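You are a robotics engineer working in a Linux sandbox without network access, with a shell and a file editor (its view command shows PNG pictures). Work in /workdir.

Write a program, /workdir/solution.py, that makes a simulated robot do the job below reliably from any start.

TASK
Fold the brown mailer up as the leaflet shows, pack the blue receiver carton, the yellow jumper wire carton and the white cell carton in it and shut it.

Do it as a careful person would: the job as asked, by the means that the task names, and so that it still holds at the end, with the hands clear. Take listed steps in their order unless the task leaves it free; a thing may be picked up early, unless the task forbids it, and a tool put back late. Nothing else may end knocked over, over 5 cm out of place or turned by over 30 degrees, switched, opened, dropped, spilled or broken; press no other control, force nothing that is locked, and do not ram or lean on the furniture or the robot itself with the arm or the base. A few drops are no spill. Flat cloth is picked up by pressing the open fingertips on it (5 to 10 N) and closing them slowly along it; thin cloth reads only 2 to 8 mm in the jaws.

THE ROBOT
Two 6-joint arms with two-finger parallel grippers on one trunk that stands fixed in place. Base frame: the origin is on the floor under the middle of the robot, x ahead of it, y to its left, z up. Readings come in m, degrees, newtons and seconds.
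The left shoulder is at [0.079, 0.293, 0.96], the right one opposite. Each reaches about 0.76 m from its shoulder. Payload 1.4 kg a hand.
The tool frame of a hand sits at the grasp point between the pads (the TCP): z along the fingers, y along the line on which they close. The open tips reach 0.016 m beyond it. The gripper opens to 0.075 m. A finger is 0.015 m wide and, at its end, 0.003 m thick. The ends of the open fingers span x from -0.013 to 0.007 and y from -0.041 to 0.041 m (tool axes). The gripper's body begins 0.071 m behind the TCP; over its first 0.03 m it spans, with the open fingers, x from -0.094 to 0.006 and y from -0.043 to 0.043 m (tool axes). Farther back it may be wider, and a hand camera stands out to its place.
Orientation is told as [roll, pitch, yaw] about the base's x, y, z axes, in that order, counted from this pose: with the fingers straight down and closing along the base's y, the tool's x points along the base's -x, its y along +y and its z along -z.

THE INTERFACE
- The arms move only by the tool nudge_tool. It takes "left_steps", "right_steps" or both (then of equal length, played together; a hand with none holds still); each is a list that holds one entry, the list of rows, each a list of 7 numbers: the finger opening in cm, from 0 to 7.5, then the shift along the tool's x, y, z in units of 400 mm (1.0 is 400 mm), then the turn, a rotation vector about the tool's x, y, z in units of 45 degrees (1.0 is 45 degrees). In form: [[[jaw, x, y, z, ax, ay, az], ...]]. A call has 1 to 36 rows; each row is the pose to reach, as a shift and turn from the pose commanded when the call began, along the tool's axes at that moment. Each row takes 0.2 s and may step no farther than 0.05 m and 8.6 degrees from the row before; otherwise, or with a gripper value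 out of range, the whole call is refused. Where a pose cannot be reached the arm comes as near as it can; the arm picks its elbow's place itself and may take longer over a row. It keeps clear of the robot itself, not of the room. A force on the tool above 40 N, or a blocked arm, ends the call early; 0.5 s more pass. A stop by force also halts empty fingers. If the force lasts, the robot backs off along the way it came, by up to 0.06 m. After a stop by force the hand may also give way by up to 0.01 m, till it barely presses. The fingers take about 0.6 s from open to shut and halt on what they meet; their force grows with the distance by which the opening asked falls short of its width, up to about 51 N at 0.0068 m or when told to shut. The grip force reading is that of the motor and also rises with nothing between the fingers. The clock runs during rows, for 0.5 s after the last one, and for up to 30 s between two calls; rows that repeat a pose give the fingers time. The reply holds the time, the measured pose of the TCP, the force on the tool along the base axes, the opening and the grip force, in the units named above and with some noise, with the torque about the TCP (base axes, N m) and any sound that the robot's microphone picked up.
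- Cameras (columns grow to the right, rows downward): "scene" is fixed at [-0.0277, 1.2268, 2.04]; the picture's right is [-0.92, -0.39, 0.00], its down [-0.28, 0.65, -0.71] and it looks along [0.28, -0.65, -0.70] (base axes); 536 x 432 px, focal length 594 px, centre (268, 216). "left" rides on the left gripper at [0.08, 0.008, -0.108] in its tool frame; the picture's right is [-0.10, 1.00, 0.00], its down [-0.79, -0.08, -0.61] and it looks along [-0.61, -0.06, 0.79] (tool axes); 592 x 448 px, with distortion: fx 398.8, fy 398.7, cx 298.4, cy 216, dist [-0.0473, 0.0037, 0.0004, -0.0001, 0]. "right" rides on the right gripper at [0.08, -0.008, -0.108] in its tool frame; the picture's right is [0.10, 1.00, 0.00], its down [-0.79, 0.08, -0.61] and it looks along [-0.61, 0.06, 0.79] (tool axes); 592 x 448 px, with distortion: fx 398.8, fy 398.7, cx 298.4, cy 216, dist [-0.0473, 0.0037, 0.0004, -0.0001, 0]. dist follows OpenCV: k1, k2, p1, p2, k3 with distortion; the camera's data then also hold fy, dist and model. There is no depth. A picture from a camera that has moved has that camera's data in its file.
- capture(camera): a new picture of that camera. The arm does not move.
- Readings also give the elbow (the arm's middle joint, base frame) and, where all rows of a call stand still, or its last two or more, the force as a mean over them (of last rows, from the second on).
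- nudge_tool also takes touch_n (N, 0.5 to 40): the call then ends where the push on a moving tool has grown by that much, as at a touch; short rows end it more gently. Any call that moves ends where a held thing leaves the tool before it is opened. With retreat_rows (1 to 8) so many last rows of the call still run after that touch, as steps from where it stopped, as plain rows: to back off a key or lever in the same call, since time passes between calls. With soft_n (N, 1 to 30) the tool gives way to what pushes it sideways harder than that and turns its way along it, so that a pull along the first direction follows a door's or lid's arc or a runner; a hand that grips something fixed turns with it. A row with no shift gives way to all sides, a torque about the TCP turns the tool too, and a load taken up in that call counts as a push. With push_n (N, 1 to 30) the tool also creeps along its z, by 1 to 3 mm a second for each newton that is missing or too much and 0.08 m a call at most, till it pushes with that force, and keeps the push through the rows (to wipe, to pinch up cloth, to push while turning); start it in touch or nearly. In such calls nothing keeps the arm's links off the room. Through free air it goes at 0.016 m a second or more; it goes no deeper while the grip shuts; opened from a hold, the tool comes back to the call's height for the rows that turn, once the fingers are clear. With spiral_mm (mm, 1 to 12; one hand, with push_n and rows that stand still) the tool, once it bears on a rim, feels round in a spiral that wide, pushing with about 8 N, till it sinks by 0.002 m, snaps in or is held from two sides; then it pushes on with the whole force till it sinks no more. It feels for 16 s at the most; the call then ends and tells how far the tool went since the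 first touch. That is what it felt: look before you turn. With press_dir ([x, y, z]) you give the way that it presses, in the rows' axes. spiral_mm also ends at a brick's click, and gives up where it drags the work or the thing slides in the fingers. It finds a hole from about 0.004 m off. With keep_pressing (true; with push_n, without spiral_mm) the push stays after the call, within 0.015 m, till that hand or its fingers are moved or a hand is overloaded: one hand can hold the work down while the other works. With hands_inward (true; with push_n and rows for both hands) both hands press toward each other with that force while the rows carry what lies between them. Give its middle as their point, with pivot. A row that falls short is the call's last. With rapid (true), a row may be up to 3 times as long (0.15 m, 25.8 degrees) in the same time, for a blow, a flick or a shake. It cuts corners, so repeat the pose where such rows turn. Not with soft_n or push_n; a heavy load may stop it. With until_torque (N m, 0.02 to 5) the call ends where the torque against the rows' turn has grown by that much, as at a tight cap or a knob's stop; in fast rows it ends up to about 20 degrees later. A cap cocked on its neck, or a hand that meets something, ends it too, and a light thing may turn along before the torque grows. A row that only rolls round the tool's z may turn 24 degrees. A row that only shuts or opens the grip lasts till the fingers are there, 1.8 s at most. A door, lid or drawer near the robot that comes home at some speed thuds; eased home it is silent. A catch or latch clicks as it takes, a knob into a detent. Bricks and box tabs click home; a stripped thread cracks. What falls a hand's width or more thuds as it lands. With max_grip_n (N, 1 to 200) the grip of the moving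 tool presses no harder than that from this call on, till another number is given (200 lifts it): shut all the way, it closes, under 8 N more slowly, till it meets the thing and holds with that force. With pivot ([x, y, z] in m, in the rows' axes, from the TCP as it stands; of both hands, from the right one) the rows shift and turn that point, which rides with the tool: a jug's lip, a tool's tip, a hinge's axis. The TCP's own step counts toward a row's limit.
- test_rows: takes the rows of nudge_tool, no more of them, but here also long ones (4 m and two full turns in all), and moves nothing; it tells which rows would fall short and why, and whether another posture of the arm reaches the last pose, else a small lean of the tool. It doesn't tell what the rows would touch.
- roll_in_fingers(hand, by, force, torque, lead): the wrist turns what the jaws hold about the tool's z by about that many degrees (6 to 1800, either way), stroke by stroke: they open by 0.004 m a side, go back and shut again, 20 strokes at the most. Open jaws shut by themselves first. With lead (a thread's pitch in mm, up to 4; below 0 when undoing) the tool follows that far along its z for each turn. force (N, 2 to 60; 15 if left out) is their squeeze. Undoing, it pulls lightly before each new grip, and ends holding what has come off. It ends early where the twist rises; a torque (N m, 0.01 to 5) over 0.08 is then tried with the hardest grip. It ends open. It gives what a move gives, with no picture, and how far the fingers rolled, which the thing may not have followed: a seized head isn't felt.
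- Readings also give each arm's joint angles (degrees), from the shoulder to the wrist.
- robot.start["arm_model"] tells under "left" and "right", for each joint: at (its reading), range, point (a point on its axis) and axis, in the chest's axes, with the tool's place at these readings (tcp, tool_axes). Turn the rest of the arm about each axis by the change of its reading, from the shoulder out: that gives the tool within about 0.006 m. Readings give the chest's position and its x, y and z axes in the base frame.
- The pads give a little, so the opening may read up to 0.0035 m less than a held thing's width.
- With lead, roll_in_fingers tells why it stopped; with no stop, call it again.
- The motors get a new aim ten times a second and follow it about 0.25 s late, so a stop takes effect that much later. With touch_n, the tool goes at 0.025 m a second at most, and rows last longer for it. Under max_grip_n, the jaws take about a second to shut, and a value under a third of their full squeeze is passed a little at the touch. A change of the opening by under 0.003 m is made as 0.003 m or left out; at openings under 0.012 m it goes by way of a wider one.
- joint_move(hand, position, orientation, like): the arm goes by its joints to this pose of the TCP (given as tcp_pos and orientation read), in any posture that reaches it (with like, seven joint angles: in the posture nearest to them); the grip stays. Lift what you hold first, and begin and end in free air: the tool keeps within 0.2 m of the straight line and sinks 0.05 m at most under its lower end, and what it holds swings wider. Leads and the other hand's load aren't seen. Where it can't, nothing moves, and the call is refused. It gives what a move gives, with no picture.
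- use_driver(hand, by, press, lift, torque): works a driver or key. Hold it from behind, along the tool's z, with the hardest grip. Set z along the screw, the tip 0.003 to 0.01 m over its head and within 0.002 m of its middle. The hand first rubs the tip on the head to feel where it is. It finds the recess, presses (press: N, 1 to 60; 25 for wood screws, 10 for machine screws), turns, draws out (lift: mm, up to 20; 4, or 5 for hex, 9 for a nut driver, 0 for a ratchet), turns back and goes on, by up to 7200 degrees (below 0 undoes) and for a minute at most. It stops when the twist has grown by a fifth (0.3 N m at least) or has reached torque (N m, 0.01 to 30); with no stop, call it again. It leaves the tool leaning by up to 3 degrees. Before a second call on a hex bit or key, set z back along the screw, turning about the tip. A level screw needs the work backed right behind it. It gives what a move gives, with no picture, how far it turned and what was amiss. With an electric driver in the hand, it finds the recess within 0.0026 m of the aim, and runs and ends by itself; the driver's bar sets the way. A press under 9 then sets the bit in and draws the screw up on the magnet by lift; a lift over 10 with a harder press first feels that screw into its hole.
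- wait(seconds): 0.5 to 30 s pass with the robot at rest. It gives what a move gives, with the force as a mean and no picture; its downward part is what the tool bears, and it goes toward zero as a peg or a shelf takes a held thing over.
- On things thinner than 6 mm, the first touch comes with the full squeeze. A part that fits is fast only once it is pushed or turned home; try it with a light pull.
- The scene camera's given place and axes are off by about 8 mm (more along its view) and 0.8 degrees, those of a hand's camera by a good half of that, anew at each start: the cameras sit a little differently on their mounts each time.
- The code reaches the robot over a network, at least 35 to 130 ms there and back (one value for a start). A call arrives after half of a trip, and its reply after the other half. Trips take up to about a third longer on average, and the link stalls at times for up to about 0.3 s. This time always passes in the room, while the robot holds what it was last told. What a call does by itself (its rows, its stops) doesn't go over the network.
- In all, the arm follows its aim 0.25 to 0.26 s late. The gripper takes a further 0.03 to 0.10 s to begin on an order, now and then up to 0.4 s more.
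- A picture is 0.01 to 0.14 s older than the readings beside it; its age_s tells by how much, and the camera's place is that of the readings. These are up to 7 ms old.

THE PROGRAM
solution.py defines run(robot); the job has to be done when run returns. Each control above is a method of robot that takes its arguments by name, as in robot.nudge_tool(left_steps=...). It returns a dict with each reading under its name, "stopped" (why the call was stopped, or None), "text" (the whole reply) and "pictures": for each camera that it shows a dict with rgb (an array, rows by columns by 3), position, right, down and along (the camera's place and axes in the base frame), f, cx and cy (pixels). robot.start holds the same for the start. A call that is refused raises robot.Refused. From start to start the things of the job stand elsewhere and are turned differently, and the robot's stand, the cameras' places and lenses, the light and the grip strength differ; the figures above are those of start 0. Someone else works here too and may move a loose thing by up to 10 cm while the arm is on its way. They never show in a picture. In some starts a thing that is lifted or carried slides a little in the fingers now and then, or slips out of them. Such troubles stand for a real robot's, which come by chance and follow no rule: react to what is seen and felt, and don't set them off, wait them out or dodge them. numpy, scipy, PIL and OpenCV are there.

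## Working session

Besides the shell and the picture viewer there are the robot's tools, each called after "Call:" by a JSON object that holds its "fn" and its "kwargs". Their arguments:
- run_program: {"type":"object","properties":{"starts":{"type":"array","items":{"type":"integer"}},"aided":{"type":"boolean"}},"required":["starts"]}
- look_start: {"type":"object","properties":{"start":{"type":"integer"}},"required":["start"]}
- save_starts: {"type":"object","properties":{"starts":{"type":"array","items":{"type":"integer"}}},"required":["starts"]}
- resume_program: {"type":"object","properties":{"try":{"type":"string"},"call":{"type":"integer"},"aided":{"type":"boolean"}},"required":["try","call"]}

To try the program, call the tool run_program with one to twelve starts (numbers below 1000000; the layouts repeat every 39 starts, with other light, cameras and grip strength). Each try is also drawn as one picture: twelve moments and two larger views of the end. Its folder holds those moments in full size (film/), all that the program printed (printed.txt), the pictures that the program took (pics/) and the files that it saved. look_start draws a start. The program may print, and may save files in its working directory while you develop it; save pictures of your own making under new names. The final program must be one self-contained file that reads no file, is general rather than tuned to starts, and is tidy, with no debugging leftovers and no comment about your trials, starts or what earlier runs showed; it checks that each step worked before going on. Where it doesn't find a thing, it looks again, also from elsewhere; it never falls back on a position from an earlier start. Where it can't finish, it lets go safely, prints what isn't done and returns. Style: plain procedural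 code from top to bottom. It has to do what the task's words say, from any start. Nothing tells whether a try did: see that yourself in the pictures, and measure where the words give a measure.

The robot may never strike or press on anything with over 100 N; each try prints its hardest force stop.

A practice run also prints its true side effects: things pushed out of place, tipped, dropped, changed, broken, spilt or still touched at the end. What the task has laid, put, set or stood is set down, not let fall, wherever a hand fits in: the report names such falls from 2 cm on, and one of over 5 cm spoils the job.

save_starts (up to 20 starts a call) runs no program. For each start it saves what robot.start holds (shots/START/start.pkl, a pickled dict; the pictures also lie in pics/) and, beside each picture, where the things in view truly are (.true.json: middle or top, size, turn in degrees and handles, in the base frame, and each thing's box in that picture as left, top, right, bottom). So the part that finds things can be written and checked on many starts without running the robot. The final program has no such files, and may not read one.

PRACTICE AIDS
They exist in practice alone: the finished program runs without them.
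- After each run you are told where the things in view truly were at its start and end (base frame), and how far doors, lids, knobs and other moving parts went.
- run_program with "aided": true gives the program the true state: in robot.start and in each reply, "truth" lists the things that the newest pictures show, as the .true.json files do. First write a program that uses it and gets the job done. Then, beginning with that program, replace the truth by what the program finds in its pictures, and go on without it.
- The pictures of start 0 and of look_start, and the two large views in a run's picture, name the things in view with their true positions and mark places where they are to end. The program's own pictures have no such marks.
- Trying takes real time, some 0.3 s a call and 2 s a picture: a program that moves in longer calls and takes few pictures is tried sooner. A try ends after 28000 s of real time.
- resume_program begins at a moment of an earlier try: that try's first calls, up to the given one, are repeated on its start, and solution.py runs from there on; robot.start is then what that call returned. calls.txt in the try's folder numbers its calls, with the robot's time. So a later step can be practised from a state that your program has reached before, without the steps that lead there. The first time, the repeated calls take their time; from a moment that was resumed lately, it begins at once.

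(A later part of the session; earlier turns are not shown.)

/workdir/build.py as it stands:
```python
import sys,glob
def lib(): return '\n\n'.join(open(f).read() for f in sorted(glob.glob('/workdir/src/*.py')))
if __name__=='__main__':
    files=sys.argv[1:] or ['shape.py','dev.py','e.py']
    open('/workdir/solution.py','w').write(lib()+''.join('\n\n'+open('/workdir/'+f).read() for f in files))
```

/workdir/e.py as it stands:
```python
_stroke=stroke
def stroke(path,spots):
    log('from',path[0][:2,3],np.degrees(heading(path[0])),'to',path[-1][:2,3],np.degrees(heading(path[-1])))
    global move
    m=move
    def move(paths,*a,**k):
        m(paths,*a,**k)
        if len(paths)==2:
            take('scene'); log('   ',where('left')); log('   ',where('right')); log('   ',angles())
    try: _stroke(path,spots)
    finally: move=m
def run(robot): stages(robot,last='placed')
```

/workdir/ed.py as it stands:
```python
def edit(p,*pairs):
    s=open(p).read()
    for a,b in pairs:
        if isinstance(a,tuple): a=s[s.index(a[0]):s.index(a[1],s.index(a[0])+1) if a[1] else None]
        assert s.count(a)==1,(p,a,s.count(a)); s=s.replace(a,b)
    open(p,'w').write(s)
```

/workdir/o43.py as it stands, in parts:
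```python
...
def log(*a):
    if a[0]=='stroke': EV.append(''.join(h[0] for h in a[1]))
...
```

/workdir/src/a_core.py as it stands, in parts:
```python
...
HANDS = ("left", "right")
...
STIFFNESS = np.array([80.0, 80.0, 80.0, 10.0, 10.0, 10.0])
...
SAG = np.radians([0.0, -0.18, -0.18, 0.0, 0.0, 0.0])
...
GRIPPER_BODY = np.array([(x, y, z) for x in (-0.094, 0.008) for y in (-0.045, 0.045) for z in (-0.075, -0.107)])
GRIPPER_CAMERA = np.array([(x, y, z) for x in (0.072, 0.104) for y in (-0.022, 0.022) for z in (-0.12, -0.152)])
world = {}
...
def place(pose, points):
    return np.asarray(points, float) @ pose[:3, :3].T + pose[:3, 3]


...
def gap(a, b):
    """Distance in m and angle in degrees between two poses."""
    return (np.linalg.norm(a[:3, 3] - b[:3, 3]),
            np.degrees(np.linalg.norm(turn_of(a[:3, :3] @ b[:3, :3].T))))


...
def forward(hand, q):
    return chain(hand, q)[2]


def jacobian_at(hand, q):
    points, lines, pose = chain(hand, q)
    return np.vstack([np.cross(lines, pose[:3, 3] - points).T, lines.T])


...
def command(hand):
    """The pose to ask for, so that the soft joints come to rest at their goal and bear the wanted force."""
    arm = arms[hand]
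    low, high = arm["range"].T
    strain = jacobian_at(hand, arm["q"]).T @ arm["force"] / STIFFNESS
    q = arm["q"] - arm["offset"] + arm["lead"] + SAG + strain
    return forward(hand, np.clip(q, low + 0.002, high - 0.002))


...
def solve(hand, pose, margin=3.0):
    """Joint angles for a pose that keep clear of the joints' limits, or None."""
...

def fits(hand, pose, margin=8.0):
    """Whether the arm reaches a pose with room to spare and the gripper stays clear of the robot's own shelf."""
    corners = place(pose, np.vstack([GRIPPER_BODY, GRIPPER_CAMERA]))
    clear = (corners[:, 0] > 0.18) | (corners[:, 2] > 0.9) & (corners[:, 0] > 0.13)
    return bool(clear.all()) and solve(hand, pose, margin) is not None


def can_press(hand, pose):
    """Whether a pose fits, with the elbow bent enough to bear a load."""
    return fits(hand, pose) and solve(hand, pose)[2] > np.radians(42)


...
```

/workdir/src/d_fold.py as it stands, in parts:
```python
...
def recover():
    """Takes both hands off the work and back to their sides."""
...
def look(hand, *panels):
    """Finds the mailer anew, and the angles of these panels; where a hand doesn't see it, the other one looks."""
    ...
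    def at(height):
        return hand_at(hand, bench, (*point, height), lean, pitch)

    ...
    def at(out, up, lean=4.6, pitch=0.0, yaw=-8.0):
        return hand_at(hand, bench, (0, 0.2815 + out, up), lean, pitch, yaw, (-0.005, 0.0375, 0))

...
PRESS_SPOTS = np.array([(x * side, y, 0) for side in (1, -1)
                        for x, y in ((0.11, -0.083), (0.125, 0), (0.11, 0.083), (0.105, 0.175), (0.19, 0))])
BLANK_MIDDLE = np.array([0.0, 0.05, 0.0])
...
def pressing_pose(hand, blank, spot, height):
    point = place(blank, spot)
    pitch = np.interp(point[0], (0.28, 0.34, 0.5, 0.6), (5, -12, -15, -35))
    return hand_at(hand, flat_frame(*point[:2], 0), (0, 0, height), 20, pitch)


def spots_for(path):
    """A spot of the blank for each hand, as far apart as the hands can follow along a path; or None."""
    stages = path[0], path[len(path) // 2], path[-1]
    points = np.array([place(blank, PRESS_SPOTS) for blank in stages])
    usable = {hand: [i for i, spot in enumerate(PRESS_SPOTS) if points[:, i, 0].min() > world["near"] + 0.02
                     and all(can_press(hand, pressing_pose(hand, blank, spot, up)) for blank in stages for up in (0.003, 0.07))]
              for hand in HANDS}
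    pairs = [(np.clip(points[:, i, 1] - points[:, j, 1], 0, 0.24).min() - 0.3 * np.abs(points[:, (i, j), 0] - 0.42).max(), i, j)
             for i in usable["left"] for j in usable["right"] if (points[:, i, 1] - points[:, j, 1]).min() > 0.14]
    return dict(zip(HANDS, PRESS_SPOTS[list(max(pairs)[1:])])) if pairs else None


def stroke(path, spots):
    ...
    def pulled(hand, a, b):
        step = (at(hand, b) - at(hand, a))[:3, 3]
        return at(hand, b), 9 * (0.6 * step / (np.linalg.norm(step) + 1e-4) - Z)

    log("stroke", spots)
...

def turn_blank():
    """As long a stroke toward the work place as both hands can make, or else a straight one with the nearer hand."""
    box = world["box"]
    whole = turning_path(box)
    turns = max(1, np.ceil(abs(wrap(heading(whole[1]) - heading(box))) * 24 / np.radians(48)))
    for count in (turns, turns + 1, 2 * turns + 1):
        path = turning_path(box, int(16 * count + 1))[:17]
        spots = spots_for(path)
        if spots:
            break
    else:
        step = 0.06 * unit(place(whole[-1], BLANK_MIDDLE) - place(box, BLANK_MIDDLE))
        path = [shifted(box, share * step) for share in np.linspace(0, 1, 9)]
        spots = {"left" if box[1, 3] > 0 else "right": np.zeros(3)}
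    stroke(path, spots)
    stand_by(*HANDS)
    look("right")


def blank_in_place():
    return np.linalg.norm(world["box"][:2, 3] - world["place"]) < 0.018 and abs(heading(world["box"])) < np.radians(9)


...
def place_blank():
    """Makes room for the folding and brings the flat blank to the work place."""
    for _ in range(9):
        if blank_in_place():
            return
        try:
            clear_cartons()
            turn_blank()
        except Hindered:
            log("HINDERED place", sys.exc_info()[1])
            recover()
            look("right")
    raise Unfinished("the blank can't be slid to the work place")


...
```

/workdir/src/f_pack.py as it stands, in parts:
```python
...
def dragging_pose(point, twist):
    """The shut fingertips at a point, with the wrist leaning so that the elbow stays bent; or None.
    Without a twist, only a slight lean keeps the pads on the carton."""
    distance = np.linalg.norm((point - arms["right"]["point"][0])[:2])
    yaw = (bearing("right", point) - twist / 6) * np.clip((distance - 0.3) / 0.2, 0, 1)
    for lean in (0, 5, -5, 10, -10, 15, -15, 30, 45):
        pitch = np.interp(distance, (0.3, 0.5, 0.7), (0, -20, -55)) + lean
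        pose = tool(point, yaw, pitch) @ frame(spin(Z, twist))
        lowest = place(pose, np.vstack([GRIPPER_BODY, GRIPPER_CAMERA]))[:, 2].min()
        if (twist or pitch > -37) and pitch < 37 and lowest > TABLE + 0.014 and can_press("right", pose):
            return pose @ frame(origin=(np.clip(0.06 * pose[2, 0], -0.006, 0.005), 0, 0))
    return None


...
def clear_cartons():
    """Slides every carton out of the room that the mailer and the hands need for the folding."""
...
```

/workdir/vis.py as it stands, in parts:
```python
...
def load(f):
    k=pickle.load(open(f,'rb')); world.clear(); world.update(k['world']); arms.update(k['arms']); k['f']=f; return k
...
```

```bash
cd /workdir && python3 - <<'EOF'
from ed import edit
edit('src/a_core.py',
('''def fits(hand, pose, margin=8.0):
    """Whether the arm reaches a pose with room to spare and the gripper stays clear of the robot's own shelf."""
    corners = place(pose, np.vstack([GRIPPER_BODY, GRIPPER_CAMERA]))
    clear = (corners[:, 0] > 0.18) | (corners[:, 2] > 0.9) & (corners[:, 0] > 0.13)
    return bool(clear.all()) and solve(hand, pose, margin) is not None


def can_press(hand, pose):
    """Whether a pose fits, with the elbow bent enough to bear a load."""
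    return fits(hand, pose) and solve(hand, pose)[2] > np.radians(42)
''','''def clear_of_shelf(pose):
    """Whether the gripper stays clear of the robot's own shelf."""
    corners = place(pose, np.vstack([GRIPPER_BODY, GRIPPER_CAMERA]))
    return bool(np.all((corners[:, 0] > 0.18) | (corners[:, 2] > 0.9) & (corners[:, 0] > 0.13)))


def fits(hand, pose, margin=8.0):
    """Whether the arm reaches a pose with room to spare."""
    return clear_of_shelf(pose) and solve(hand, pose, margin) is not None


def strain(hand, q, force):
    """How far the soft joints give under a force or a wrench."""
    return jacobian_at(hand, q)[:len(force)].T @ force / STIFFNESS


def can_press(hand, pose, force):
    """Whether a pose fits, also as it is asked for under a load, with the elbow bent enough to bear that."""
    q = solve(hand, pose) if fits(hand, pose) else None
    return q is not None and q[2] > np.radians(42) and clear_of_shelf(forward(hand, q + strain(hand, q, force)))
'''),
('''    strain = jacobian_at(hand, arm["q"]).T @ arm["force"] / STIFFNESS
    q = arm["q"] - arm["offset"] + arm["lead"] + SAG + strain
''','''    q = arm["q"] - arm["offset"] + arm["lead"] + SAG + strain(hand, arm["q"], arm["force"])
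'''))
edit('src/f_pack.py',('can_press("right", pose):','can_press("right", pose, -3 * Z):'))
edit('src/d_fold.py',
('''def spots_for(path):
    """A spot of the blank for each hand, as far apart as the hands can follow along a path; or None."""
    stages = path[0], path[len(path) // 2], path[-1]
    points = np.array([place(blank, PRESS_SPOTS) for blank in stages])
    usable = {hand: [i for i, spot in enumerate(PRESS_SPOTS) if points[:, i, 0].min() > world["near"] + 0.02
                     and all(can_press(hand, pressing_pose(hand, blank, spot, up)) for blank in stages for up in (0.003, 0.07))]
              for hand in HANDS}
''','''def pull(step):
    """The force with which a hand presses on the blank and pulls it along."""
    return 9 * (0.6 * step / (np.linalg.norm(step) + 1e-4) - Z)


def spots_for(path, skip):
    """A spot of the blank for each hand, as far apart as the hands can follow along a path, skipping the best few; or None."""
    def follows(hand, i):
        loads = (0.003, pull(points[-1, i] - points[0, i])), (0.07, 0 * Z)
        return points[:, i, 0].min() > world["near"] + 0.02 and all(
            can_press(hand, pressing_pose(hand, blank, PRESS_SPOTS[i], up), force) for blank in stages for up, force in loads)

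    stages = path[0], path[len(path) // 2], path[-1]
    points = np.array([place(blank, PRESS_SPOTS) for blank in stages])
    usable = {hand: [i for i in range(len(PRESS_SPOTS)) if follows(hand, i)] for hand in HANDS}
'''),
('''    return dict(zip(HANDS, PRESS_SPOTS[list(max(pairs)[1:])])) if pairs else None
''','''    return dict(zip(HANDS, PRESS_SPOTS[list(sorted(pairs)[-1 - skip][1:])])) if len(pairs) > skip else None
'''),
('''        step = (at(hand, b) - at(hand, a))[:3, 3]
        return at(hand, b), 9 * (0.6 * step / (np.linalg.norm(step) + 1e-4) - Z)
''','''        return at(hand, b), pull((at(hand, b) - at(hand, a))[:3, 3])
'''),
('''def turn_blank():''','''def turn_blank(failures):'''),
('''spots = spots_for(path)''','''spots = spots_for(path, failures)'''),
('''    for _ in range(9):
        if blank_in_place():
            return
        try:
            clear_cartons()
            turn_blank()
        except Hindered:
            log("HINDERED place", sys.exc_info()[1])
            recover()
            look("right")
''','''    failures = 0
    for _ in range(14):
        if blank_in_place():
            return
        before = world["box"]
        try:
            clear_cartons()
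            turn_blank(failures)
        except Hindered:
            log("HINDERED place", sys.exc_info()[1])
            recover()
            look("right")
        failures = failures + 1 if np.all(np.less(gap(before, world["box"]), (0.005, 2))) else 0
'''))
EOF
grep -n "strain" src/*.py; sed -i 's/(\x27 J%d A%.3f E%d\x27%(min(r\[\x27J\x27\]\[0\] for r in R),/(\x27 x%.3f J%d A%.3f E%d\x27%(min(r[\x27x\x27][0] for r in R),min(r[\x27J\x27][0] for r in R),/' o43.py; tail -3 o43.py; (time python3 o43.py $(seq 0 19) > /tmp/a.txt 2>&1) 2>&1 | grep real & python3 o43.py $(seq 20 38) > /tmp/b.txt 2>&1; wait; cat /tmp/a.txt /tmp/b.txt
```

```text
src/a_core.py:258:    q = arm["q"] - arm["offset"] + arm["lead"] + SAG + strain(hand, arm["q"], arm["force"])
src/a_core.py:357:def strain(hand, q, force):
src/a_core.py:365:    return q is not None and q[2] > np.radians(42) and clear_of_shelf(forward(hand, q + strain(hand, q, force)))
        R=[v for kk,v in REC.items() if 'stroke' in kk]
        out.append(' '.join(EV)+(' x%.3f J%d A%.3f E%d'%(min(r['x'][0] for r in R),min(r['J'][0] for r in R),min(r['A'][0] for r in R),min(r['E'][0] for r in R)) if R else ''))
    print(s,' | '.join(out),flush=True)
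real	3m22.291s
0 lr lr x0.062 J24 A0.120 E56 | lr lr x0.071 J23 A0.120 E42 | lr lr x0.039 J24 A0.120 E56
1 lr lr lr lr x0.046 J23 A0.120 E54 | lr lr lr lr x0.061 J23 A0.120 E54 | lr lr lr lr x0.069 J23 A0.120 E54
2 lr lr x0.075 J23 A0.120 E54 | lr lr x0.079 J24 A0.120 E54 | lr lr x0.041 J23 A0.120 E54
3 lr lr lr x0.059 J23 A0.120 E55 | lr lr lr x0.025 J23 A0.120 E55 | lr lr lr x0.029 J23 A0.120 E55
4 lr lr lr x0.067 J23 A0.120 E54 | lr lr lr x0.053 J23 A0.120 E54 | lr lr lr x0.069 J24 A0.120 E54
5 lr x0.034 J22 A0.120 E85 | lr x0.025 J22 A0.120 E101 | lr x0.027 J23 A0.120 E101
6 lr lr x0.047 J23 A0.120 E54 | lr lr x0.077 J22 A0.120 E54 | lr lr x0.078 J23 A0.120 E54
7 lr lr lr x0.031 J24 A0.120 E54 | lr lr lr x0.042 J24 A0.120 E54 | lr lr lr x0.050 J23 A0.120 E54
8 lr lr x0.112 J23 A0.120 E56 | lr lr x0.046 J25 A0.120 E56 | lr lr x0.053 J23 A0.120 E56
9 lr x0.103 J23 A0.120 E56 | lr x0.125 J23 A0.120 E56 | lr x0.138 J23 A0.120 E56
10 lr lr lr x0.037 J23 A0.120 E54 | lr lr lr x0.034 J22 A0.120 E54 | lr lr lr x0.030 J22 A0.120 E54
11 lr lr x0.052 J23 A0.120 E55 | lr lr x0.037 J24 A0.120 E56 | lr lr x0.026 J21 A0.120 E44
12 lr lr x0.063 J23 A0.120 E54 | lr lr x0.088 J23 A0.120 E54 | lr lr x0.093 J23 A0.120 E54
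13 lr lr lr x0.040 J24 A0.120 E54 | lr lr lr x0.055 J23 A0.120 E54 | lr lr lr x0.041 J23 A0.120 E54
14 lr lr x0.064 J23 A0.120 E54 | lr lr x0.086 J22 A0.120 E54 | lr lr x0.092 J22 A0.120 E54
15 lr lr lr x0.036 J24 A0.120 E54 | lr lr lr x0.045 J25 A0.120 E54 | lr lr lr x0.063 J24 A0.120 E54
16 lr x0.155 J23 A0.120 E54 | lr x0.022 J24 A0.120 E101 | lr x0.025 J24 A0.120 E101
17 lr x0.113 J23 A0.120 E55 | lr x0.157 J23 A0.120 E55 | lr x0.157 J23 A0.120 E55
18 lr lr lr lr x0.027 J23 A0.120 E54 | lr lr lr lr x0.033 J22 A0.120 E54 | lr lr lr lr x0.045 J23 A0.120 E44
19 lr x0.140 J23 A0.120 E54 | lr x0.148 J22 A0.120 E51 | lr x0.166 J23 A0.120 E43
20 lr lr x0.064 J24 A0.120 E54 | lr lr x0.096 J22 A0.120 E52 | l lr lr x0.068 J21 A0.120 E54
21 lr lr lr x0.030 J25 A0.120 E54 | lr lr lr x0.047 J22 A0.120 E54 | lr lr lr x0.049 J23 A0.120 E54
22 lr lr lr x0.031 J23 A0.120 E54 | lr lr lr x0.050 J23 A0.120 E54 | lr lr lr x0.033 J23 A0.120 E54
23 lr lr lr x0.041 J23 A0.120 E49 | lr lr lr x0.077 J23 A0.120 E56 | lr lr lr x0.041 J23 A0.120 E56
24 lr lr lr x0.036 J23 A0.120 E54 | lr lr lr x0.040 J23 A0.120 E54 | lr lr lr x0.042 J23 A0.120 E54
25 lr lr x0.028 J22 A0.120 E56 | lr lr x0.042 J22 A0.120 E56 | lr lr x0.033 J22 A0.120 E56
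26 lr lr x0.056 J23 A0.120 E49 | lr lr x0.039 J22 A0.120 E56 | lr lr x0.041 J23 A0.120 E56
27 lr lr lr x0.035 J23 A0.120 E54 | lr lr lr x0.056 J23 A0.120 E54 | lr lr lr x0.053 J23 A0.120 E54
28 lr l x0.033 J19 A0.120 E72 | lr lr lr x0.025 J24 A0.120 E47 | l lr lr l lr x0.027 J19 A0.120 E72
29 lr lr lr l l l l l l l l l l l FAIL Unfinished("the blank can't be[0.3932 0.184 ] x0.029 J19 A0.120 E65 | lr lr lr l l l l l l l l l l l FAIL Unfinished("the blank can't be[0.3877 0.1635] x0.039 J19 A0.120 E63 | lr lr lr lr l lr x0.031 J19 A0.120 E44
30 lr x0.125 J23 A0.120 E55 | lr l lr x0.032 J19 A0.120 E46 | l l l l l l l l l l l l l l FAIL Unfinished("the blank can't be[0.4124 0.1748] x0.098 J19 A0.120 E107
31 lr l l l l l l l l l l l l l FAIL Unfinished("the blank can't be[0.4205 0.1221] x0.025 J19 A0.120 E85 | lr l l l l l l l l l l l l l FAIL Unfinished("the blank can't be[0.3935 0.1638] x0.042 J19 A0.120 E96 | lr l l l l l l l l l l l l l FAIL Unfinished("the blank can't be[0.3975 0.1678] x0.040 J19 A0.120 E97
32 lr lr lr x0.060 J24 A0.120 E56 | lr lr lr x0.022 J23 A0.120 E54 | lr lr lr x0.061 J24 A0.120 E56
33 lr x0.129 J23 A0.120 E55 | lr x0.162 J23 A0.120 E55 | lr x0.141 J23 A0.120 E55
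34 l lr x0.115 J21 A0.120 E54 | l l lr x0.129 J19 A0.120 E51 | l l lr x0.128 J19 A0.120 E54
35 lr lr lr x0.063 J24 A0.120 E56 | lr lr lr x0.024 J23 A0.120 E56 | lr lr lr x0.028 J24 A0.120 E56
36 lr x0.157 J22 A0.120 E47 | l l lr x0.104 J19 A0.120 E55 | lr l lr x0.037 J19 A0.120 E55
37 lr lr lr x0.037 J23 A0.120 E42 | lr lr lr lr x0.025 J23 A0.120 E47 | l lr lr l lr x0.028 J19 A0.120 E54
38 lr lr lr x0.027 J23 A0.120 E56 | lr lr lr x0.021 J23 A0.120 E56 | lr lr lr x0.021 J23 A0.120 E56
```

```bash
cd /workdir && python3 - <<'EOF'
from ed import edit
edit('src/d_fold.py',
('''np.interp(point[0], (0.28, 0.34, 0.5, 0.6), (5, -12, -15, -35))''','''np.interp(point[0], (0.28, 0.34, 0.4, 0.5, 0.6), (12, -2, -12, -15, -35))'''),
('''list(sorted(pairs)[-1 - skip][1:])])) if len(pairs) > skip else None''','''list(sorted(pairs)[-1 - skip % len(pairs)][1:])])) if pairs else None'''))
EOF
python3 o43.py 28 29 30 5 16 18 > /tmp/a.txt 2>&1 & python3 o43.py 31 36 37 38 25 8 11 > /tmp/b.txt 2>&1; wait; cat /tmp/a.txt /tmp/b.txt
```

```text
28 lr x0.039 J23 A0.120 E69 | lr x0.032 J24 A0.120 E74 | lr x0.039 J25 A0.120 E91
29 lr lr lr lr lr x0.040 J23 A0.120 E46 | lr lr lr lr lr x0.036 J24 A0.120 E44 | lr lr lr lr lr x0.037 J23 A0.120 E51
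30 lr x0.127 J23 A0.120 E55 | lr x0.157 J23 A0.120 E55 | lr x0.157 J23 A0.120 E51
5 lr x0.057 J22 A0.120 E85 | lr x0.048 J22 A0.120 E91 | lr x0.051 J22 A0.120 E91
16 lr x0.034 J24 A0.120 E91 | lr x0.036 J24 A0.120 E78 | lr x0.038 J24 A0.120 E91
18 lr lr lr lr x0.038 J23 A0.120 E54 | lr lr lr lr x0.041 J22 A0.120 E54 | lr lr lr lr x0.031 J23 A0.120 E44
31 lr lr l lr x0.026 J19 A0.120 E56 | lr lr lr lr x0.030 J22 A0.120 E47 | lr lr x0.041 J23 A0.120 E87
36 lr x0.044 J22 A0.120 E47 | lr x0.029 J22 A0.120 E91 | lr x0.040 J22 A0.120 E54
37 lr lr lr x0.050 J23 A0.120 E42 | lr lr lr lr lr x0.040 J22 A0.120 E45 | lr lr lr x0.048 J23 A0.120 E41
38 lr lr lr x0.032 J23 A0.120 E56 | lr lr lr x0.030 J23 A0.120 E56 | lr lr lr x0.030 J23 A0.120 E56
25 lr lr x0.036 J22 A0.120 E56 | lr lr x0.040 J21 A0.120 E49 | lr lr x0.035 J22 A0.120 E55
8 lr lr x0.030 J23 A0.120 E56 | lr lr x0.040 J22 A0.120 E42 | lr lr x0.039 J22 A0.120 E41
11 lr lr x0.040 J22 A0.120 E54 | lr lr x0.030 J23 A0.120 E56 | lr lr x0.031 J24 A0.120 E56
```

```bash
cd /workdir && python3 - <<'EOF'
from ed import edit
edit('src/d_fold.py',
('''for x, y in ((0.11, -0.083), (0.125, 0), (0.11, 0.083), (0.105, 0.175), (0.19, 0))])''','''for x, y in ((0.04, -0.083), (0.11, -0.083), (0.125, 0), (0.11, 0.083), (0.105, 0.175), (0.19, 0))])'''))
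EOF
python3 o43.py $(seq 0 19) > /tmp/a.txt 2>&1 & python3 o43.py $(seq 20 38) > /tmp/b.txt 2>&1; wait; cat /tmp/a.txt /tmp/b.txt | sed 's/ A0.120//g'
```

```text
0 lr lr x0.031 J24 E56 | lr lr x0.039 J23 E43 | lr lr x0.030 J24 E75
1 lr lr lr lr x0.038 J23 E76 | lr lr lr lr x0.035 J23 E82 | lr lr lr lr x0.036 J23 E74
2 lr lr x0.037 J23 E68 | lr lr x0.037 J23 E68 | lr lr x0.034 J23 E68
3 lr lr lr x0.033 J23 E55 | lr lr lr x0.031 J23 E55 | lr lr lr x0.032 J23 E55
4 lr lr lr x0.038 J23 E67 | lr lr lr x0.039 J22 E68 | lr lr lr x0.035 J23 E68
5 lr x0.057 J22 E85 | lr x0.053 J23 E91 | lr x0.050 J22 E91
6 lr lr x0.058 J23 E54 | lr lr x0.081 J22 E54 | lr lr x0.082 J23 E54
7 lr lr lr x0.048 J22 E54 | lr lr lr x0.059 J23 E54 | lr lr lr x0.060 J23 E54
8 lr lr x0.030 J23 E56 | lr lr x0.031 J23 E80 | lr lr x0.029 J23 E84
9 lr x0.089 J24 E77 | lr x0.064 J24 E85 | lr x0.071 J24 E85
10 lr lr lr x0.054 J23 E54 | lr lr lr x0.054 J22 E54 | lr lr lr x0.052 J22 E54
11 lr lr x0.040 J22 E54 | lr lr x0.032 J23 E69 | lr lr lr x0.041 J22 E44
12 lr lr x0.065 J23 E54 | lr lr x0.091 J23 E54 | lr lr x0.096 J23 E54
13 lr lr lr x0.037 J23 E83 | lr lr lr x0.035 J23 E75 | lr lr lr x0.040 J22 E61
14 lr lr x0.066 J23 E54 | lr lr x0.089 J22 E54 | lr lr x0.095 J22 E54
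15 lr lr lr x0.057 J23 E54 | lr lr lr x0.062 J23 E54 | lr lr lr x0.065 J24 E54
16 lr x0.044 J24 E88 | lr x0.050 J24 E88 | lr x0.055 J24 E88
17 lr x0.039 J23 E55 | lr x0.048 J23 E89 | lr x0.033 J22 E83
18 lr lr lr lr x0.038 J23 E67 | lr lr lr lr x0.034 J22 E58 | lr lr lr lr x0.032 J23 E67
19 lr x0.141 J23 E54 | lr x0.150 J22 E50 | lr x0.166 J23 E43
20 lr lr x0.068 J24 E54 | lr lr x0.099 J22 E52 | l lr lr x0.071 J21 E54
21 lr lr lr x0.049 J23 E54 | lr lr lr x0.060 J22 E54 | lr lr lr x0.061 J22 E54
22 lr lr lr x0.041 J23 E69 | lr lr lr x0.038 J23 E66 | lr lr lr x0.035 J23 E86
23 lr lr lr x0.030 J23 E49 | lr lr lr x0.029 J23 E56 | lr lr lr x0.035 J22 E56
24 lr lr lr x0.043 J23 E54 | lr lr lr x0.055 J23 E54 | lr lr lr x0.056 J23 E54
25 lr lr x0.036 J22 E56 | lr lr x0.029 J22 E56 | lr lr x0.031 J22 E56
26 lr lr x0.035 J23 E48 | lr lr x0.036 J22 E70 | lr lr x0.032 J23 E73
27 lr lr lr x0.037 J23 E68 | lr lr lr x0.035 J23 E82 | lr lr lr x0.039 J23 E77
28 lr x0.039 J23 E69 | lr x0.033 J24 E75 | l lr x0.036 J21 E70
29 lr lr lr x0.050 J23 E64 | lr lr lr x0.044 J23 E63 | lr lr lr x0.041 J24 E53
30 lr x0.067 J23 E85 | lr x0.048 J23 E71 | lr x0.053 J23 E77
31 lr x0.053 J22 E54 | lr x0.056 J23 E75 | lr x0.056 J23 E76
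32 lr lr lr x0.031 J24 E56 | lr lr lr x0.034 J22 E53 | lr lr lr x0.029 J24 E56
33 lr x0.033 J23 E72 | lr x0.041 J23 E89 | lr x0.046 J22 E66
34 l lr x0.045 J21 E64 | l l lr x0.045 J19 E52 | l l lr x0.044 J19 E58
35 lr lr lr x0.030 J23 E56 | lr lr lr x0.029 J23 E56 | lr lr lr x0.030 J22 E47
36 lr x0.044 J22 E71 | l lr x0.048 J21 E57 | lr x0.041 J22 E43
37 lr x0.063 J23 E47 | lr lr x0.062 J23 E51 | l lr lr x0.063 J21 E61
38 lr lr lr x0.032 J23 E56 | lr lr lr x0.030 J23 E56 | lr lr lr x0.031 J22 E55
```

```bash
cd /workdir && echo 'def run(robot): stages(robot)' > e.py && python3 build.py && cat sm.sh
```

```text
#!/bin/bash
for r in runs/$1_*; do echo "== $r"; grep -E 'HINDERED|AGAIN|ASTRAY|REFUSED|Unfinished|Error|fail|NOT FOUND|TIGHT|^ +!|look l +lid|\?\? arms' $r/log.txt | grep -vE 'held thing left|click' | cut -c1-${W:-150} | head -${N:-14}; grep -E '^    (blue|yellow|white)' $r/log.txt | tail -3 | cut -d' ' -f5-12 | cut -c1-28 | tr '\n' '|'; grep -E '^CK' $r/log.txt | tail -1; done
```

Call:
{"fn": "run_program", "kwargs": {"starts": [427,428,429,430,431,432,433,434,435,436,458,460], "aided": true}}

```text
start 427: the program ran to its end; ended at 1690 s after 781 calls; force stops 0; side effects: none; picture: runs/139_start427/film.png
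truly, at the start (base frame, m): brown mailer middle [0.538, 0.155, 0.741], turned 36.0 degrees; blue receiver carton middle [0.428, -0.185, 0.748], turned 85.0 degrees; brown mailer inside top [0.536, 0.158, 0.743], turned 36.0 degrees; yellow jumper wire carton middle [0.359, -0.086, 0.748], turned 82.0 degrees; white cell carton middle [0.568, -0.068, 0.749], turned -105.0 degrees; brown mailer left back ear middle [0.399, 0.157, 0.741], turned to 0.0 degrees (shut 90.0, open 0.0); brown mailer left lid wing middle [0.355, 0.23, 0.741], turned to 0.0 degrees (shut 90.0, open 0.0); brown mailer left inner wall middle [0.384, 0.041, 0.741], turned to 0.0 degrees (shut 90.0, open 0.0); brown mailer left wall top middle [0.411, 0.061, 0.741], turned to 0.0 degrees (shut 90.0, open 0.0); brown mailer left outer wall middle [0.439, 0.082, 0.741], turned to -0.0 degrees (shut 90.0, open 0.0); brown mailer back wall middle [0.487, 0.224, 0.741], turned to -0.0 degrees (shut 90.0, open 0.0); brown mailer lid middle [0.438, 0.291, 0.741], turned to 0.0 degrees (shut 90.0, open 0.0); brown mailer left front ear middle [0.498, 0.021, 0.741], turned to -0.0 degrees (shut 90.0, open 0.0); brown mailer tuck flap middle [0.39, 0.356, 0.741], turned to -0.0 degrees (shut 90.0, open 0.0); brown mailer front wall middle [0.589, 0.086, 0.741], turned to 0.0 degrees (shut 90.0, open 0.0); brown mailer right lid wing middle [0.52, 0.352, 0.741], turned to 0.0 degrees (shut 90.0, open 0.0)
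truly, at the end (base frame, m): brown mailer left wall top middle [0.43, 0.238, 0.805], turned to 84.4 degrees (shut 90.0, open 0.0); brown mailer left outer wall middle [0.43, 0.242, 0.773], turned to 89.6 degrees (shut 90.0, open 0.0); brown mailer left inner wall middle [0.43, 0.235, 0.774], turned to 94.9 degrees (shut 90.0, open 0.0); brown mailer left lid wing middle [0.431, 0.23, 0.779], turned to 90.9 degrees (shut 90.0, open 0.0); brown mailer front wall middle [0.38, 0.148, 0.773], turned to 89.4 degrees (shut 90.0, open 0.0); brown mailer tuck flap middle [0.383, 0.148, 0.772], turned to 88.2 degrees (shut 90.0, open 0.0); brown mailer lid middle [0.435, 0.151, 0.802], turned to 91.4 degrees (shut 90.0, open 0.0); brown mailer back wall middle [0.488, 0.154, 0.773], turned to 91.0 degrees (shut 90.0, open 0.0); brown mailer right wall top middle [0.439, 0.063, 0.805], turned to 80.1 degrees (shut 90.0, open 0.0); brown mailer right inner wall middle [0.439, 0.067, 0.775], turned to 99.1 degrees (shut 90.0, open 0.0); brown mailer right outer wall middle [0.439, 0.06, 0.773], turned to 89.6 degrees (shut 90.0, open 0.0); top left desk drawer middle [0.051, -0.456, 0.618], slid to 0.0 (shut 0.0, open 0.33)
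truly, parts that move: brown mailer left back ear turns from 90 (shut) to 0 (open) degrees: 0 at the start, -26.7 to 150.6 on the way, 89.5 at the end; brown mailer left lid wing turns from 90 (shut) to 0 (open) degrees: 0 at the start, -0.1 to 152.5 on the way, 90.9 at the end; brown mailer left inner wall turns from 90 (shut) to 0 (open) degrees: 0 at the start, -0.1 to 109.8 on the way, 94.9 at the end; brown mailer left wall top turns from 90 (shut) to 0 (open) degrees: 0 at the start, -0.1 to 98.9 on the way, 84.4 at the end; brown mailer left outer wall turns from 90 (shut) to 0 (open) degrees: -0 at the start, -0 to 90.4 on the way, 89.6 at the end; brown mailer back wall turns from 90 (shut) to 0 (open) degrees: -0 at the start, -0 to 146 on the way, 91 at the end; brown mailer lid turns from 90 (shut) to 0 (open) degrees: 0 at the start, -3.7 to 91.5 on the way, 91.4 at the end; brown mailer left front ear turns from 90 (shut) to 0 (open) degrees: -0 at the start, -4.6 to 147.5 on the way, 89.5 at the end

start 428: the program ran to its end; ended at 1760 s after 793 calls; force stops 0; side effects: none; picture: runs/139_start428/film.png
truly, at the start (base frame, m): brown mailer middle [0.36, 0.259, 0.741], turned -134.0 degrees; blue receiver carton middle [0.337, -0.15, 0.748], turned -7.0 degrees; brown mailer inside top [0.363, 0.256, 0.743], turned -134.0 degrees; yellow jumper wire carton middle [0.418, -0.121, 0.748], turned -122.0 degrees; white cell carton middle [0.444, -0.029, 0.749], turned 32.0 degrees; brown mailer right outer wall middle [0.274, 0.171, 0.741], turned to -0.0 degrees (shut 90.0, open 0.0); brown mailer right lid wing middle [0.41, 0.067, 0.741], turned to 0.0 degrees (shut 90.0, open 0.0); brown mailer right wall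 top middle [0.25, 0.146, 0.741], turned to 0.0 degrees (shut 90.0, open 0.0); brown mailer right back ear middle [0.342, 0.121, 0.741], turned to 0.0 degrees (shut 90.0, open 0.0); brown mailer right inner wall middle [0.226, 0.122, 0.741], turned to 0.0 degrees (shut 90.0, open 0.0); brown mailer right front ear middle [0.222, 0.238, 0.741], turned to -0.0 degrees (shut 90.0, open 0.0); brown mailer back wall middle [0.421, 0.199, 0.741], turned to -0.0 degrees (shut 90.0, open 0.0); brown mailer front wall middle [0.299, 0.319, 0.741], turned to 0.0 degrees (shut 90.0, open 0.0); brown mailer lid middle [0.481, 0.141, 0.741], turned to -0.0 degrees (shut 90.0, open 0.0); brown mailer tuck flap middle [0.539, 0.085, 0.741], turned to -0.0 degrees (shut 90.0, open 0.0); brown mailer left outer wall middle [0.445, 0.347, 0.741], turned to -0.0 degrees (shut 90.0, open 0.0)
truly, at the end (base frame, m): brown mailer middle [0.438, 0.153, 0.741], turned -87.0 degrees; brown mailer left wall top middle [0.433, 0.241, 0.805], turned to 89.5 degrees (shut 90.0, open 0.0); brown mailer left outer wall middle [0.433, 0.244, 0.773], turned to 89.6 degrees (shut 90.0, open 0.0); brown mailer left lid wing middle [0.435, 0.233, 0.779], turned to 89.5 degrees (shut 90.0, open 0.0); brown mailer front wall middle [0.384, 0.15, 0.773], turned to 89.4 degrees (shut 90.0, open 0.0); brown mailer tuck flap middle [0.387, 0.151, 0.772], turned to 88.1 degrees (shut 90.0, open 0.0); brown mailer lid middle [0.439, 0.153, 0.802], turned to 91.4 degrees (shut 90.0, open 0.0); steel parts dish middle [0.08, -0.62, 0.781], turned 180.0 degrees; brown mailer back wall middle [0.491, 0.156, 0.773], turned to 91.0 degrees (shut 90.0, open 0.0); brown mailer right wall top middle [0.443, 0.066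, 0.805], turned to 81.4 degrees (shut 90.0, open 0.0); brown mailer right inner wall middle [0.443, 0.069, 0.775], turned to 97.8 degrees (shut 90.0, open 0.0); brown mailer right outer wall middle [0.443, 0.062, 0.773], turned to 89.6 degrees (shut 90.0, open 0.0); top left desk drawer middle [-0.049, -0.406, 0.618], slid to 0.0 (shut 0.0, open 0.33)
truly, parts that move: brown mailer right outer wall turns from 90 (shut) to 0 (open) degrees: -0 at the start, -0.7 to 90.4 on the way, 89.6 at the end; brown mailer right lid wing turns from 90 (shut) to 0 (open) degrees: 0 at the start, -0.5 to 153.8 on the way, 91.7 at the end; brown mailer right wall top turns from 90 (shut) to 0 (open) degrees: 0 at the start, -0.1 to 98.8 on the way, 81.4 at the end; brown mailer right back ear turns from 90 (shut) to 0 (open) degrees: 0 at the start, -30 to 157.9 on the way, 89.6 at the end; brown mailer right inner wall turns from 90 (shut) to 0 (open) degrees: 0 at the start, 0 to 111.2 on the way, 97.8 at the end; brown mailer right front ear turns from 90 (shut) to 0 (open) degrees: -0 at the start, -4.9 to 146.3 on the way, 89.5 at the end; brown mailer back wall turns from 90 (shut) to 0 (open) degrees: -0 at the start, -0 to 147.5 on the way, 91 at the end; brown mailer front wall turns from 90 (shut) to 0 (open) degrees: 0 at the start, 0 to 137.3 on the way, 89.4 at the end

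start 429: the program ran to its end; ended at 1810 s after 820 calls; force stops 0; side effects: none; picture: runs/139_start429/film.png
truly, at the start (base frame, m): brown mailer middle [0.346, 0.169, 0.741], turned -72.0 degrees; blue receiver carton middle [0.528, -0.089, 0.748], turned 163.0 degrees; brown mailer inside top [0.35, 0.17, 0.743], turned -72.0 degrees; yellow jumper wire carton middle [0.264, -0.093, 0.748], turned -56.0 degrees; white cell carton middle [0.419, -0.162, 0.749], turned 62.0 degrees; brown mailer front wall middle [0.265, 0.143, 0.741], turned to 0.0 degrees (shut 90.0, open 0.0); brown mailer left front ear middle [0.232, 0.25, 0.741], turned to -0.0 degrees (shut 90.0, open 0.0); brown mailer left outer wall middle [0.309, 0.286, 0.741], turned to -0.0 degrees (shut 90.0, open 0.0); brown mailer left wall top middle [0.298, 0.319, 0.741], turned to 0.0 degrees (shut 90.0, open 0.0); brown mailer back wall middle [0.428, 0.195, 0.741], turned to -0.0 degrees (shut 90.0, open 0.0); brown mailer right front ear middle [0.3, 0.038, 0.741], turned to -0.0 degrees (shut 90.0, open 0.0); brown mailer left back ear middle [0.392, 0.301, 0.741], turned to 0.0 degrees (shut 90.0, open 0.0); brown mailer right outer wall middle [0.383, 0.052, 0.741], turned to -0.0 degrees (shut 90.0, open 0.0); brown mailer left inner wall middle [0.288, 0.352, 0.741], turned to 0.0 degrees (shut 90.0, open 0.0); brown mailer right wall top middle [0.394, 0.019, 0.741], turned to 0.0 degrees (shut 90.0, open 0.0); brown mailer right back ear middle [0.46, 0.089, 0.741], turned to 0.0 degrees (shut 90.0, open 0.0)
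truly, at the end (base frame, m): brown mailer middle [0.435, 0.15, 0.741], turned -87.0 degrees; brown mailer left wall top middle [0.431, 0.238, 0.805], turned to 87.3 degrees (shut 90.0, open 0.0); brown mailer left outer wall middle [0.431, 0.241, 0.773], turned to 89.6 degrees (shut 90.0, open 0.0); brown mailer left lid wing middle [0.432, 0.23, 0.779], turned to 90.0 degrees (shut 90.0, open 0.0); brown mailer front wall middle [0.381, 0.148, 0.773], turned to 89.4 degrees (shut 90.0, open 0.0); brown mailer tuck flap middle [0.384, 0.148, 0.772], turned to 88.1 degrees (shut 90.0, open 0.0); brown mailer lid middle [0.435, 0.15, 0.802], turned to 91.5 degrees (shut 90.0, open 0.0); brown mailer back wall middle [0.488, 0.153, 0.773], turned to 91.0 degrees (shut 90.0, open 0.0); brown mailer right wall top middle [0.439, 0.063, 0.805], turned to 80.2 degrees (shut 90.0, open 0.0); brown mailer right inner wall middle [0.439, 0.066, 0.775], turned to 99.1 degrees (shut 90.0, open 0.0); brown mailer right outer wall middle [0.439, 0.059, 0.773], turned to 89.6 degrees (shut 90.0, open 0.0)
truly, parts that move: brown mailer front wall turns from 90 (shut) to 0 (open) degrees: 0 at the start, 0 to 138 on the way, 89.4 at the end; brown mailer left front ear turns from 90 (shut) to 0 (open) degrees: -0 at the start, -6.4 to 147.8 on the way, 89.5 at the end; brown mailer left outer wall turns from 90 (shut) to 0 (open) degrees: -0 at the start, -0 to 90.4 on the way, 89.6 at the end; brown mailer left wall top turns from 90 (shut) to 0 (open) degrees: 0 at the start, 0 to 99 on the way, 87.3 at the end; brown mailer back wall turns from 90 (shut) to 0 (open) degrees: -0 at the start, -0 to 146.8 on the way, 91 at the end; brown mailer right front ear turns from 90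 (shut) to 0 (open) degrees: -0 at the start, -1.7 to 149.7 on the way, 89.5 at the end; brown mailer left back ear turns from 90 (shut) to 0 (open) degrees: 0 at the start, -27.9 to 148.7 on the way, 89.5 at the end; brown mailer right outer wall turns from 90 (shut) to 0 (open) degrees: -0 at the start, -0.9 to 90.4 on the way, 89.6 at the end

start 430: the program ran to its end; ended at 1894 s after 814 calls; force stops 0; side effects: none; picture: runs/139_start430/film.png
truly, at the start (base frame, m): brown mailer middle [0.479, 0.162, 0.741], turned -154.0 degrees; blue receiver carton middle [0.353, -0.124, 0.748], turned -116.0 degrees; brown mailer inside top [0.481, 0.158, 0.743], turned -154.0 degrees; yellow jumper wire carton middle [0.319, -0.046, 0.748], turned -89.0 degrees; white cell carton middle [0.675, -0.135, 0.749], turned 18.0 degrees; brown mailer right front ear middle [0.342, 0.189, 0.741], turned to -0.0 degrees (shut 90.0, open 0.0); brown mailer right outer wall middle [0.368, 0.108, 0.741], turned to -0.0 degrees (shut 90.0, open 0.0); brown mailer right wall top middle [0.337, 0.093, 0.741], turned to 0.0 degrees (shut 90.0, open 0.0); brown mailer front wall middle [0.442, 0.238, 0.741], turned to 0.0 degrees (shut 90.0, open 0.0); brown mailer right inner wall middle [0.306, 0.079, 0.741], turned to 0.0 degrees (shut 90.0, open 0.0); brown mailer right back ear middle [0.415, 0.038, 0.741], turned to 0.0 degrees (shut 90.0, open 0.0); brown mailer right lid wing middle [0.46, -0.036, 0.741], turned to 0.0 degrees (shut 90.0, open 0.0); brown mailer back wall middle [0.516, 0.084, 0.741], turned to -0.0 degrees (shut 90.0, open 0.0); brown mailer left front ear middle [0.543, 0.286, 0.741], turned to -0.0 degrees (shut 90.0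, open 0.0); brown mailer left outer wall middle [0.589, 0.215, 0.741], turned to -0.0 degrees (shut 90.0, open 0.0); brown mailer lid middle [0.552, 0.009, 0.741], turned to -0.0 degrees (shut 90.0, open 0.0)
truly, at the end (base frame, m): brown mailer middle [0.437, 0.151, 0.741], turned -86.0 degrees; brown mailer left wall top middle [0.431, 0.239, 0.805], turned to 80.8 degrees (shut 90.0, open 0.0); brown mailer left outer wall middle [0.431, 0.242, 0.773], turned to 89.6 degrees (shut 90.0, open 0.0); brown mailer left inner wall middle [0.431, 0.235, 0.775], turned to 98.5 degrees (shut 90.0, open 0.0); brown mailer left lid wing middle [0.433, 0.231, 0.779], turned to 90.2 degrees (shut 90.0, open 0.0); brown mailer front wall middle [0.382, 0.148, 0.773], turned to 89.4 degrees (shut 90.0, open 0.0); brown mailer tuck flap middle [0.385, 0.148, 0.772], turned to 88.2 degrees (shut 90.0, open 0.0); brown mailer lid middle [0.437, 0.152, 0.802], turned to 91.4 degrees (shut 90.0, open 0.0); brown mailer back wall middle [0.49, 0.155, 0.773], turned to 91.0 degrees (shut 90.0, open 0.0); brown mailer right wall top middle [0.442, 0.064, 0.805], turned to 80.4 degrees (shut 90.0, open 0.0); brown mailer right inner wall middle [0.442, 0.068, 0.775], turned to 98.9 degrees (shut 90.0, open 0.0); brown mailer right outer wall middle [0.442, 0.061, 0.773], turned to 89.6 degrees (shut 90.0, open 0.0); top left desk drawer middle [0.001, -0.406, 0.618], slid to 0.0 (shut 0.0, open 0.33)
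truly, parts that move: brown mailer right front ear turns from 90 (shut) to 0 (open) degrees: -0 at the start, -4.9 to 148.9 on the way, 89.5 at the end; brown mailer right outer wall turns from 90 (shut) to 0 (open) degrees: -0 at the start, -0 to 90.4 on the way, 89.6 at the end; brown mailer right wall top turns from 90 (shut) to 0 (open) degrees: 0 at the start, -0.1 to 98.9 on the way, 80.4 at the end; brown mailer front wall turns from 90 (shut) to 0 (open) degrees: 0 at the start, 0 to 137.2 on the way, 89.4 at the end; brown mailer right inner wall turns from 90 (shut) to 0 (open) degrees: 0 at the start, 0 to 110.9 on the way, 98.9 at the end; brown mailer right back ear turns from 90 (shut) to 0 (open) degrees: 0 at the start, -27.9 to 158.9 on the way, 89.8 at the end; brown mailer right lid wing turns from 90 (shut) to 0 (open) degrees: 0 at the start, -0.6 to 153.2 on the way, 91.4 at the end; brown mailer back wall turns from 90 (shut) to 0 (open) degrees: -0 at the start, -0 to 146.4 on the way, 91 at the end

start 431: the program ran to its end; ended at 1833 s after 844 calls; force stops 0; side effects: none; picture: runs/139_start431/film.png
truly, at the start (base frame, m): brown mailer middle [0.432, 0.118, 0.741], turned -93.0 degrees; blue receiver carton middle [0.301, -0.089, 0.748], turned 82.0 degrees; brown mailer inside top [0.436, 0.118, 0.743], turned -93.0 degrees; yellow jumper wire carton middle [0.376, -0.183, 0.748], turned 23.0 degrees; white cell carton middle [0.542, -0.108, 0.749], turned 130.0 degrees; brown mailer front wall middle [0.347, 0.122, 0.741], turned to 0.0 degrees (shut 90.0, open 0.0); brown mailer left front ear middle [0.354, 0.233, 0.741], turned to -0.0 degrees (shut 90.0, open 0.0); brown mailer right front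 ear middle [0.343, 0.011, 0.741], turned to -0.0 degrees (shut 90.0, open 0.0); brown mailer right inner wall middle [0.423, -0.073, 0.741], turned to 0.0 degrees (shut 90.0, open 0.0); brown mailer left outer wall middle [0.438, 0.24, 0.741], turned to -0.0 degrees (shut 90.0, open 0.0); brown mailer right wall top middle [0.424, -0.039, 0.741], turned to 0.0 degrees (shut 90.0, open 0.0); brown mailer left wall top middle [0.44, 0.275, 0.741], turned to 0.0 degrees (shut 90.0, open 0.0); brown mailer right outer wall middle [0.426, -0.004, 0.741], turned to -0.0 degrees (shut 90.0, open 0.0); brown mailer left inner wall middle [0.442, 0.309, 0.741], turned to 0.0 degrees (shut 90.0, open 0.0); brown mailer back wall middle [0.518, 0.114, 0.741], turned to -0.0 degrees (shut 90.0, open 0.0); brown mailer left back ear middle [0.522, 0.225, 0.741], turned to 0.0 degrees (shut 90.0, open 0.0)
truly, at the end (base frame, m): brown mailer left wall top middle [0.432, 0.239, 0.805], turned to 88.9 degrees (shut 90.0, open 0.0); brown mailer left outer wall middle [0.432, 0.242, 0.773], turned to 89.6 degrees (shut 90.0, open 0.0); brown mailer left lid wing middle [0.434, 0.23, 0.779], turned to 91.2 degrees (shut 90.0, open 0.0); brown mailer front wall middle [0.383, 0.148, 0.773], turned to 89.4 degrees (shut 90.0, open 0.0); brown mailer tuck flap middle [0.386, 0.149, 0.772], turned to 88.2 degrees (shut 90.0, open 0.0); brown mailer lid middle [0.438, 0.152, 0.802], turned to 91.4 degrees (shut 90.0, open 0.0); brown mailer back wall middle [0.491, 0.155, 0.773], turned to 91.0 degrees (shut 90.0, open 0.0); brown mailer right wall top middle [0.442, 0.064, 0.805], turned to 80.5 degrees (shut 90.0, open 0.0); brown mailer right inner wall middle [0.442, 0.068, 0.775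], turned to 98.8 degrees (shut 90.0, open 0.0); brown mailer right outer wall middle [0.442, 0.061, 0.773], turned to 89.6 degrees (shut 90.0, open 0.0); top left desk drawer middle [0.001, -0.456, 0.618], slid to 0.0 (shut 0.0, open 0.33)
truly, parts that move: brown mailer front wall turns from 90 (shut) to 0 (open) degrees: 0 at the start, 0 to 137.8 on the way, 89.4 at the end; brown mailer left front ear turns from 90 (shut) to 0 (open) degrees: -0 at the start, -6 to 141.6 on the way, 89.5 at the end; brown mailer right front ear turns from 90 (shut) to 0 (open) degrees: -0 at the start, -6 to 146 on the way, 89.5 at the end; brown mailer right inner wall turns from 90 (shut) to 0 (open) degrees: 0 at the start, 0 to 110.9 on the way, 98.8 at the end; brown mailer left outer wall turns from 90 (shut) to 0 (open) degrees: -0 at the start, -0 to 90.4 on the way, 89.6 at the end; brown mailer right wall top turns from 90 (shut) to 0 (open) degrees: 0 at the start, 0 to 98 on the way, 80.5 at the end; brown mailer left wall top turns from 90 (shut) to 0 (open) degrees: 0 at the start, 0 to 99.2 on the way, 88.9 at the end; brown mailer right outer wall turns from 90 (shut) to 0 (open) degrees: -0 at the start, -0 to 90.4 on the way, 89.6 at the end

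start 432: the program ran to its end; ended at 1661 s after 739 calls; force stops 0; side effects: none; picture: runs/139_start432/film.png
truly, at the start (base frame, m): brown mailer middle [0.361, 0.19, 0.741], turned -123.0 degrees; blue receiver carton middle [0.285, -0.14, 0.748], turned -12.0 degrees; brown mailer inside top [0.364, 0.188, 0.743], turned -123.0 degrees; yellow jumper wire carton middle [0.604, -0.128, 0.748], turned -73.0 degrees; white cell carton middle [0.42, -0.143, 0.749], turned 0.0 degrees; brown mailer back wall middle [0.432, 0.143, 0.741], turned to -0.0 degrees (shut 90.0, open 0.0); brown mailer front wall middle [0.289, 0.236, 0.741], turned to 0.0 degrees (shut 90.0, open 0.0); brown mailer right outer wall middle [0.294, 0.087, 0.741], turned to -0.0 degrees (shut 90.0, open 0.0); brown mailer right back ear middle [0.37, 0.051, 0.741], turned to 0.0 degrees (shut 90.0, open 0.0); brown mailer right front ear middle [0.229, 0.143, 0.741], turned to -0.0 degrees (shut 90.0, open 0.0); brown mailer left outer wall middle [0.428, 0.292, 0.741], turned to -0.0 degrees (shut 90.0, open 0.0); brown mailer right wall top middle [0.275, 0.058, 0.741], turned to 0.0 degrees (shut 90.0, open 0.0); brown mailer left back ear middle [0.492, 0.237, 0.741], turned to 0.0 degrees (shut 90.0, open 0.0); brown mailer left front ear middle [0.351, 0.329, 0.741], turned to -0.0 degrees (shut 90.0, open 0.0); brown mailer lid middle [0.503, 0.097, 0.741], turned to -0.0 degrees (shut 90.0, open 0.0); brown mailer left wall top middle [0.447, 0.322, 0.741], turned to 0.0 degrees (shut 90.0, open 0.0)
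truly, at the end (base frame, m): brown mailer middle [0.438, 0.149, 0.741], turned -89.0 degrees; brown mailer left wall top middle [0.437, 0.236, 0.805], turned to 90.1 degrees (shut 90.0, open 0.0); brown mailer left outer wall middle [0.437, 0.24, 0.773], turned to 89.6 degrees (shut 90.0, open 0.0); brown mailer left lid wing middle [0.438, 0.229, 0.779], turned to 89.0 degrees (shut 90.0, open 0.0); brown mailer front wall middle [0.384, 0.148, 0.773], turned to 89.4 degrees (shut 90.0, open 0.0); brown mailer tuck flap middle [0.387, 0.148, 0.772], turned to 88.1 degrees (shut 90.0, open 0.0); brown mailer lid middle [0.439, 0.149, 0.802], turned to 91.5 degrees (shut 90.0, open 0.0); brown mailer back wall middle [0.492, 0.15, 0.773], turned to 91.0 degrees (shut 90.0, open 0.0); brown mailer right wall top middle [0.44, 0.061, 0.805], turned to 81.2 degrees (shut 90.0, open 0.0); brown mailer right inner wall middle [0.44, 0.065, 0.775], turned to 98.1 degrees (shut 90.0, open 0.0); brown mailer right outer wall middle [0.44, 0.058, 0.773], turned to 89.6 degrees (shut 90.0, open 0.0); top left desk drawer middle [-0.049, -0.406, 0.618], slid to 0.0 (shut 0.0, open 0.33)
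truly, parts that move: brown mailer back wall turns from 90 (shut) to 0 (open) degrees: -0 at the start, -0 to 147.1 on the way, 91 at the end; brown mailer front wall turns from 90 (shut) to 0 (open) degrees: 0 at the start, 0 to 138.3 on the way, 89.4 at the end; brown mailer right outer wall turns from 90 (shut) to 0 (open) degrees: -0 at the start, -0 to 90.4 on the way, 89.6 at the end; brown mailer right back ear turns from 90 (shut) to 0 (open) degrees: 0 at the start, -27.9 to 156.9 on the way, 89.5 at the end; brown mailer right front ear turns from 90 (shut) to 0 (open) degrees: -0 at the start, -6.9 to 148.6 on the way, 89.5 at the end; brown mailer left outer wall turns from 90 (shut) to 0 (open) degrees: -0 at the start, -0 to 90.4 on the way, 89.6 at the end; brown mailer right wall top turns from 90 (shut) to 0 (open) degrees: 0 at the start, 0 to 97.9 on the way, 81.2 at the end; brown mailer left back ear turns from 90 (shut) to 0 (open) degrees: 0 at the start, -27.9 to 148.1 on the way, 89.5 at the end

start 433: the program ran to its end; ended at 1929 s after 858 calls; force stops 0; side effects: none; picture: runs/139_start433/film.png
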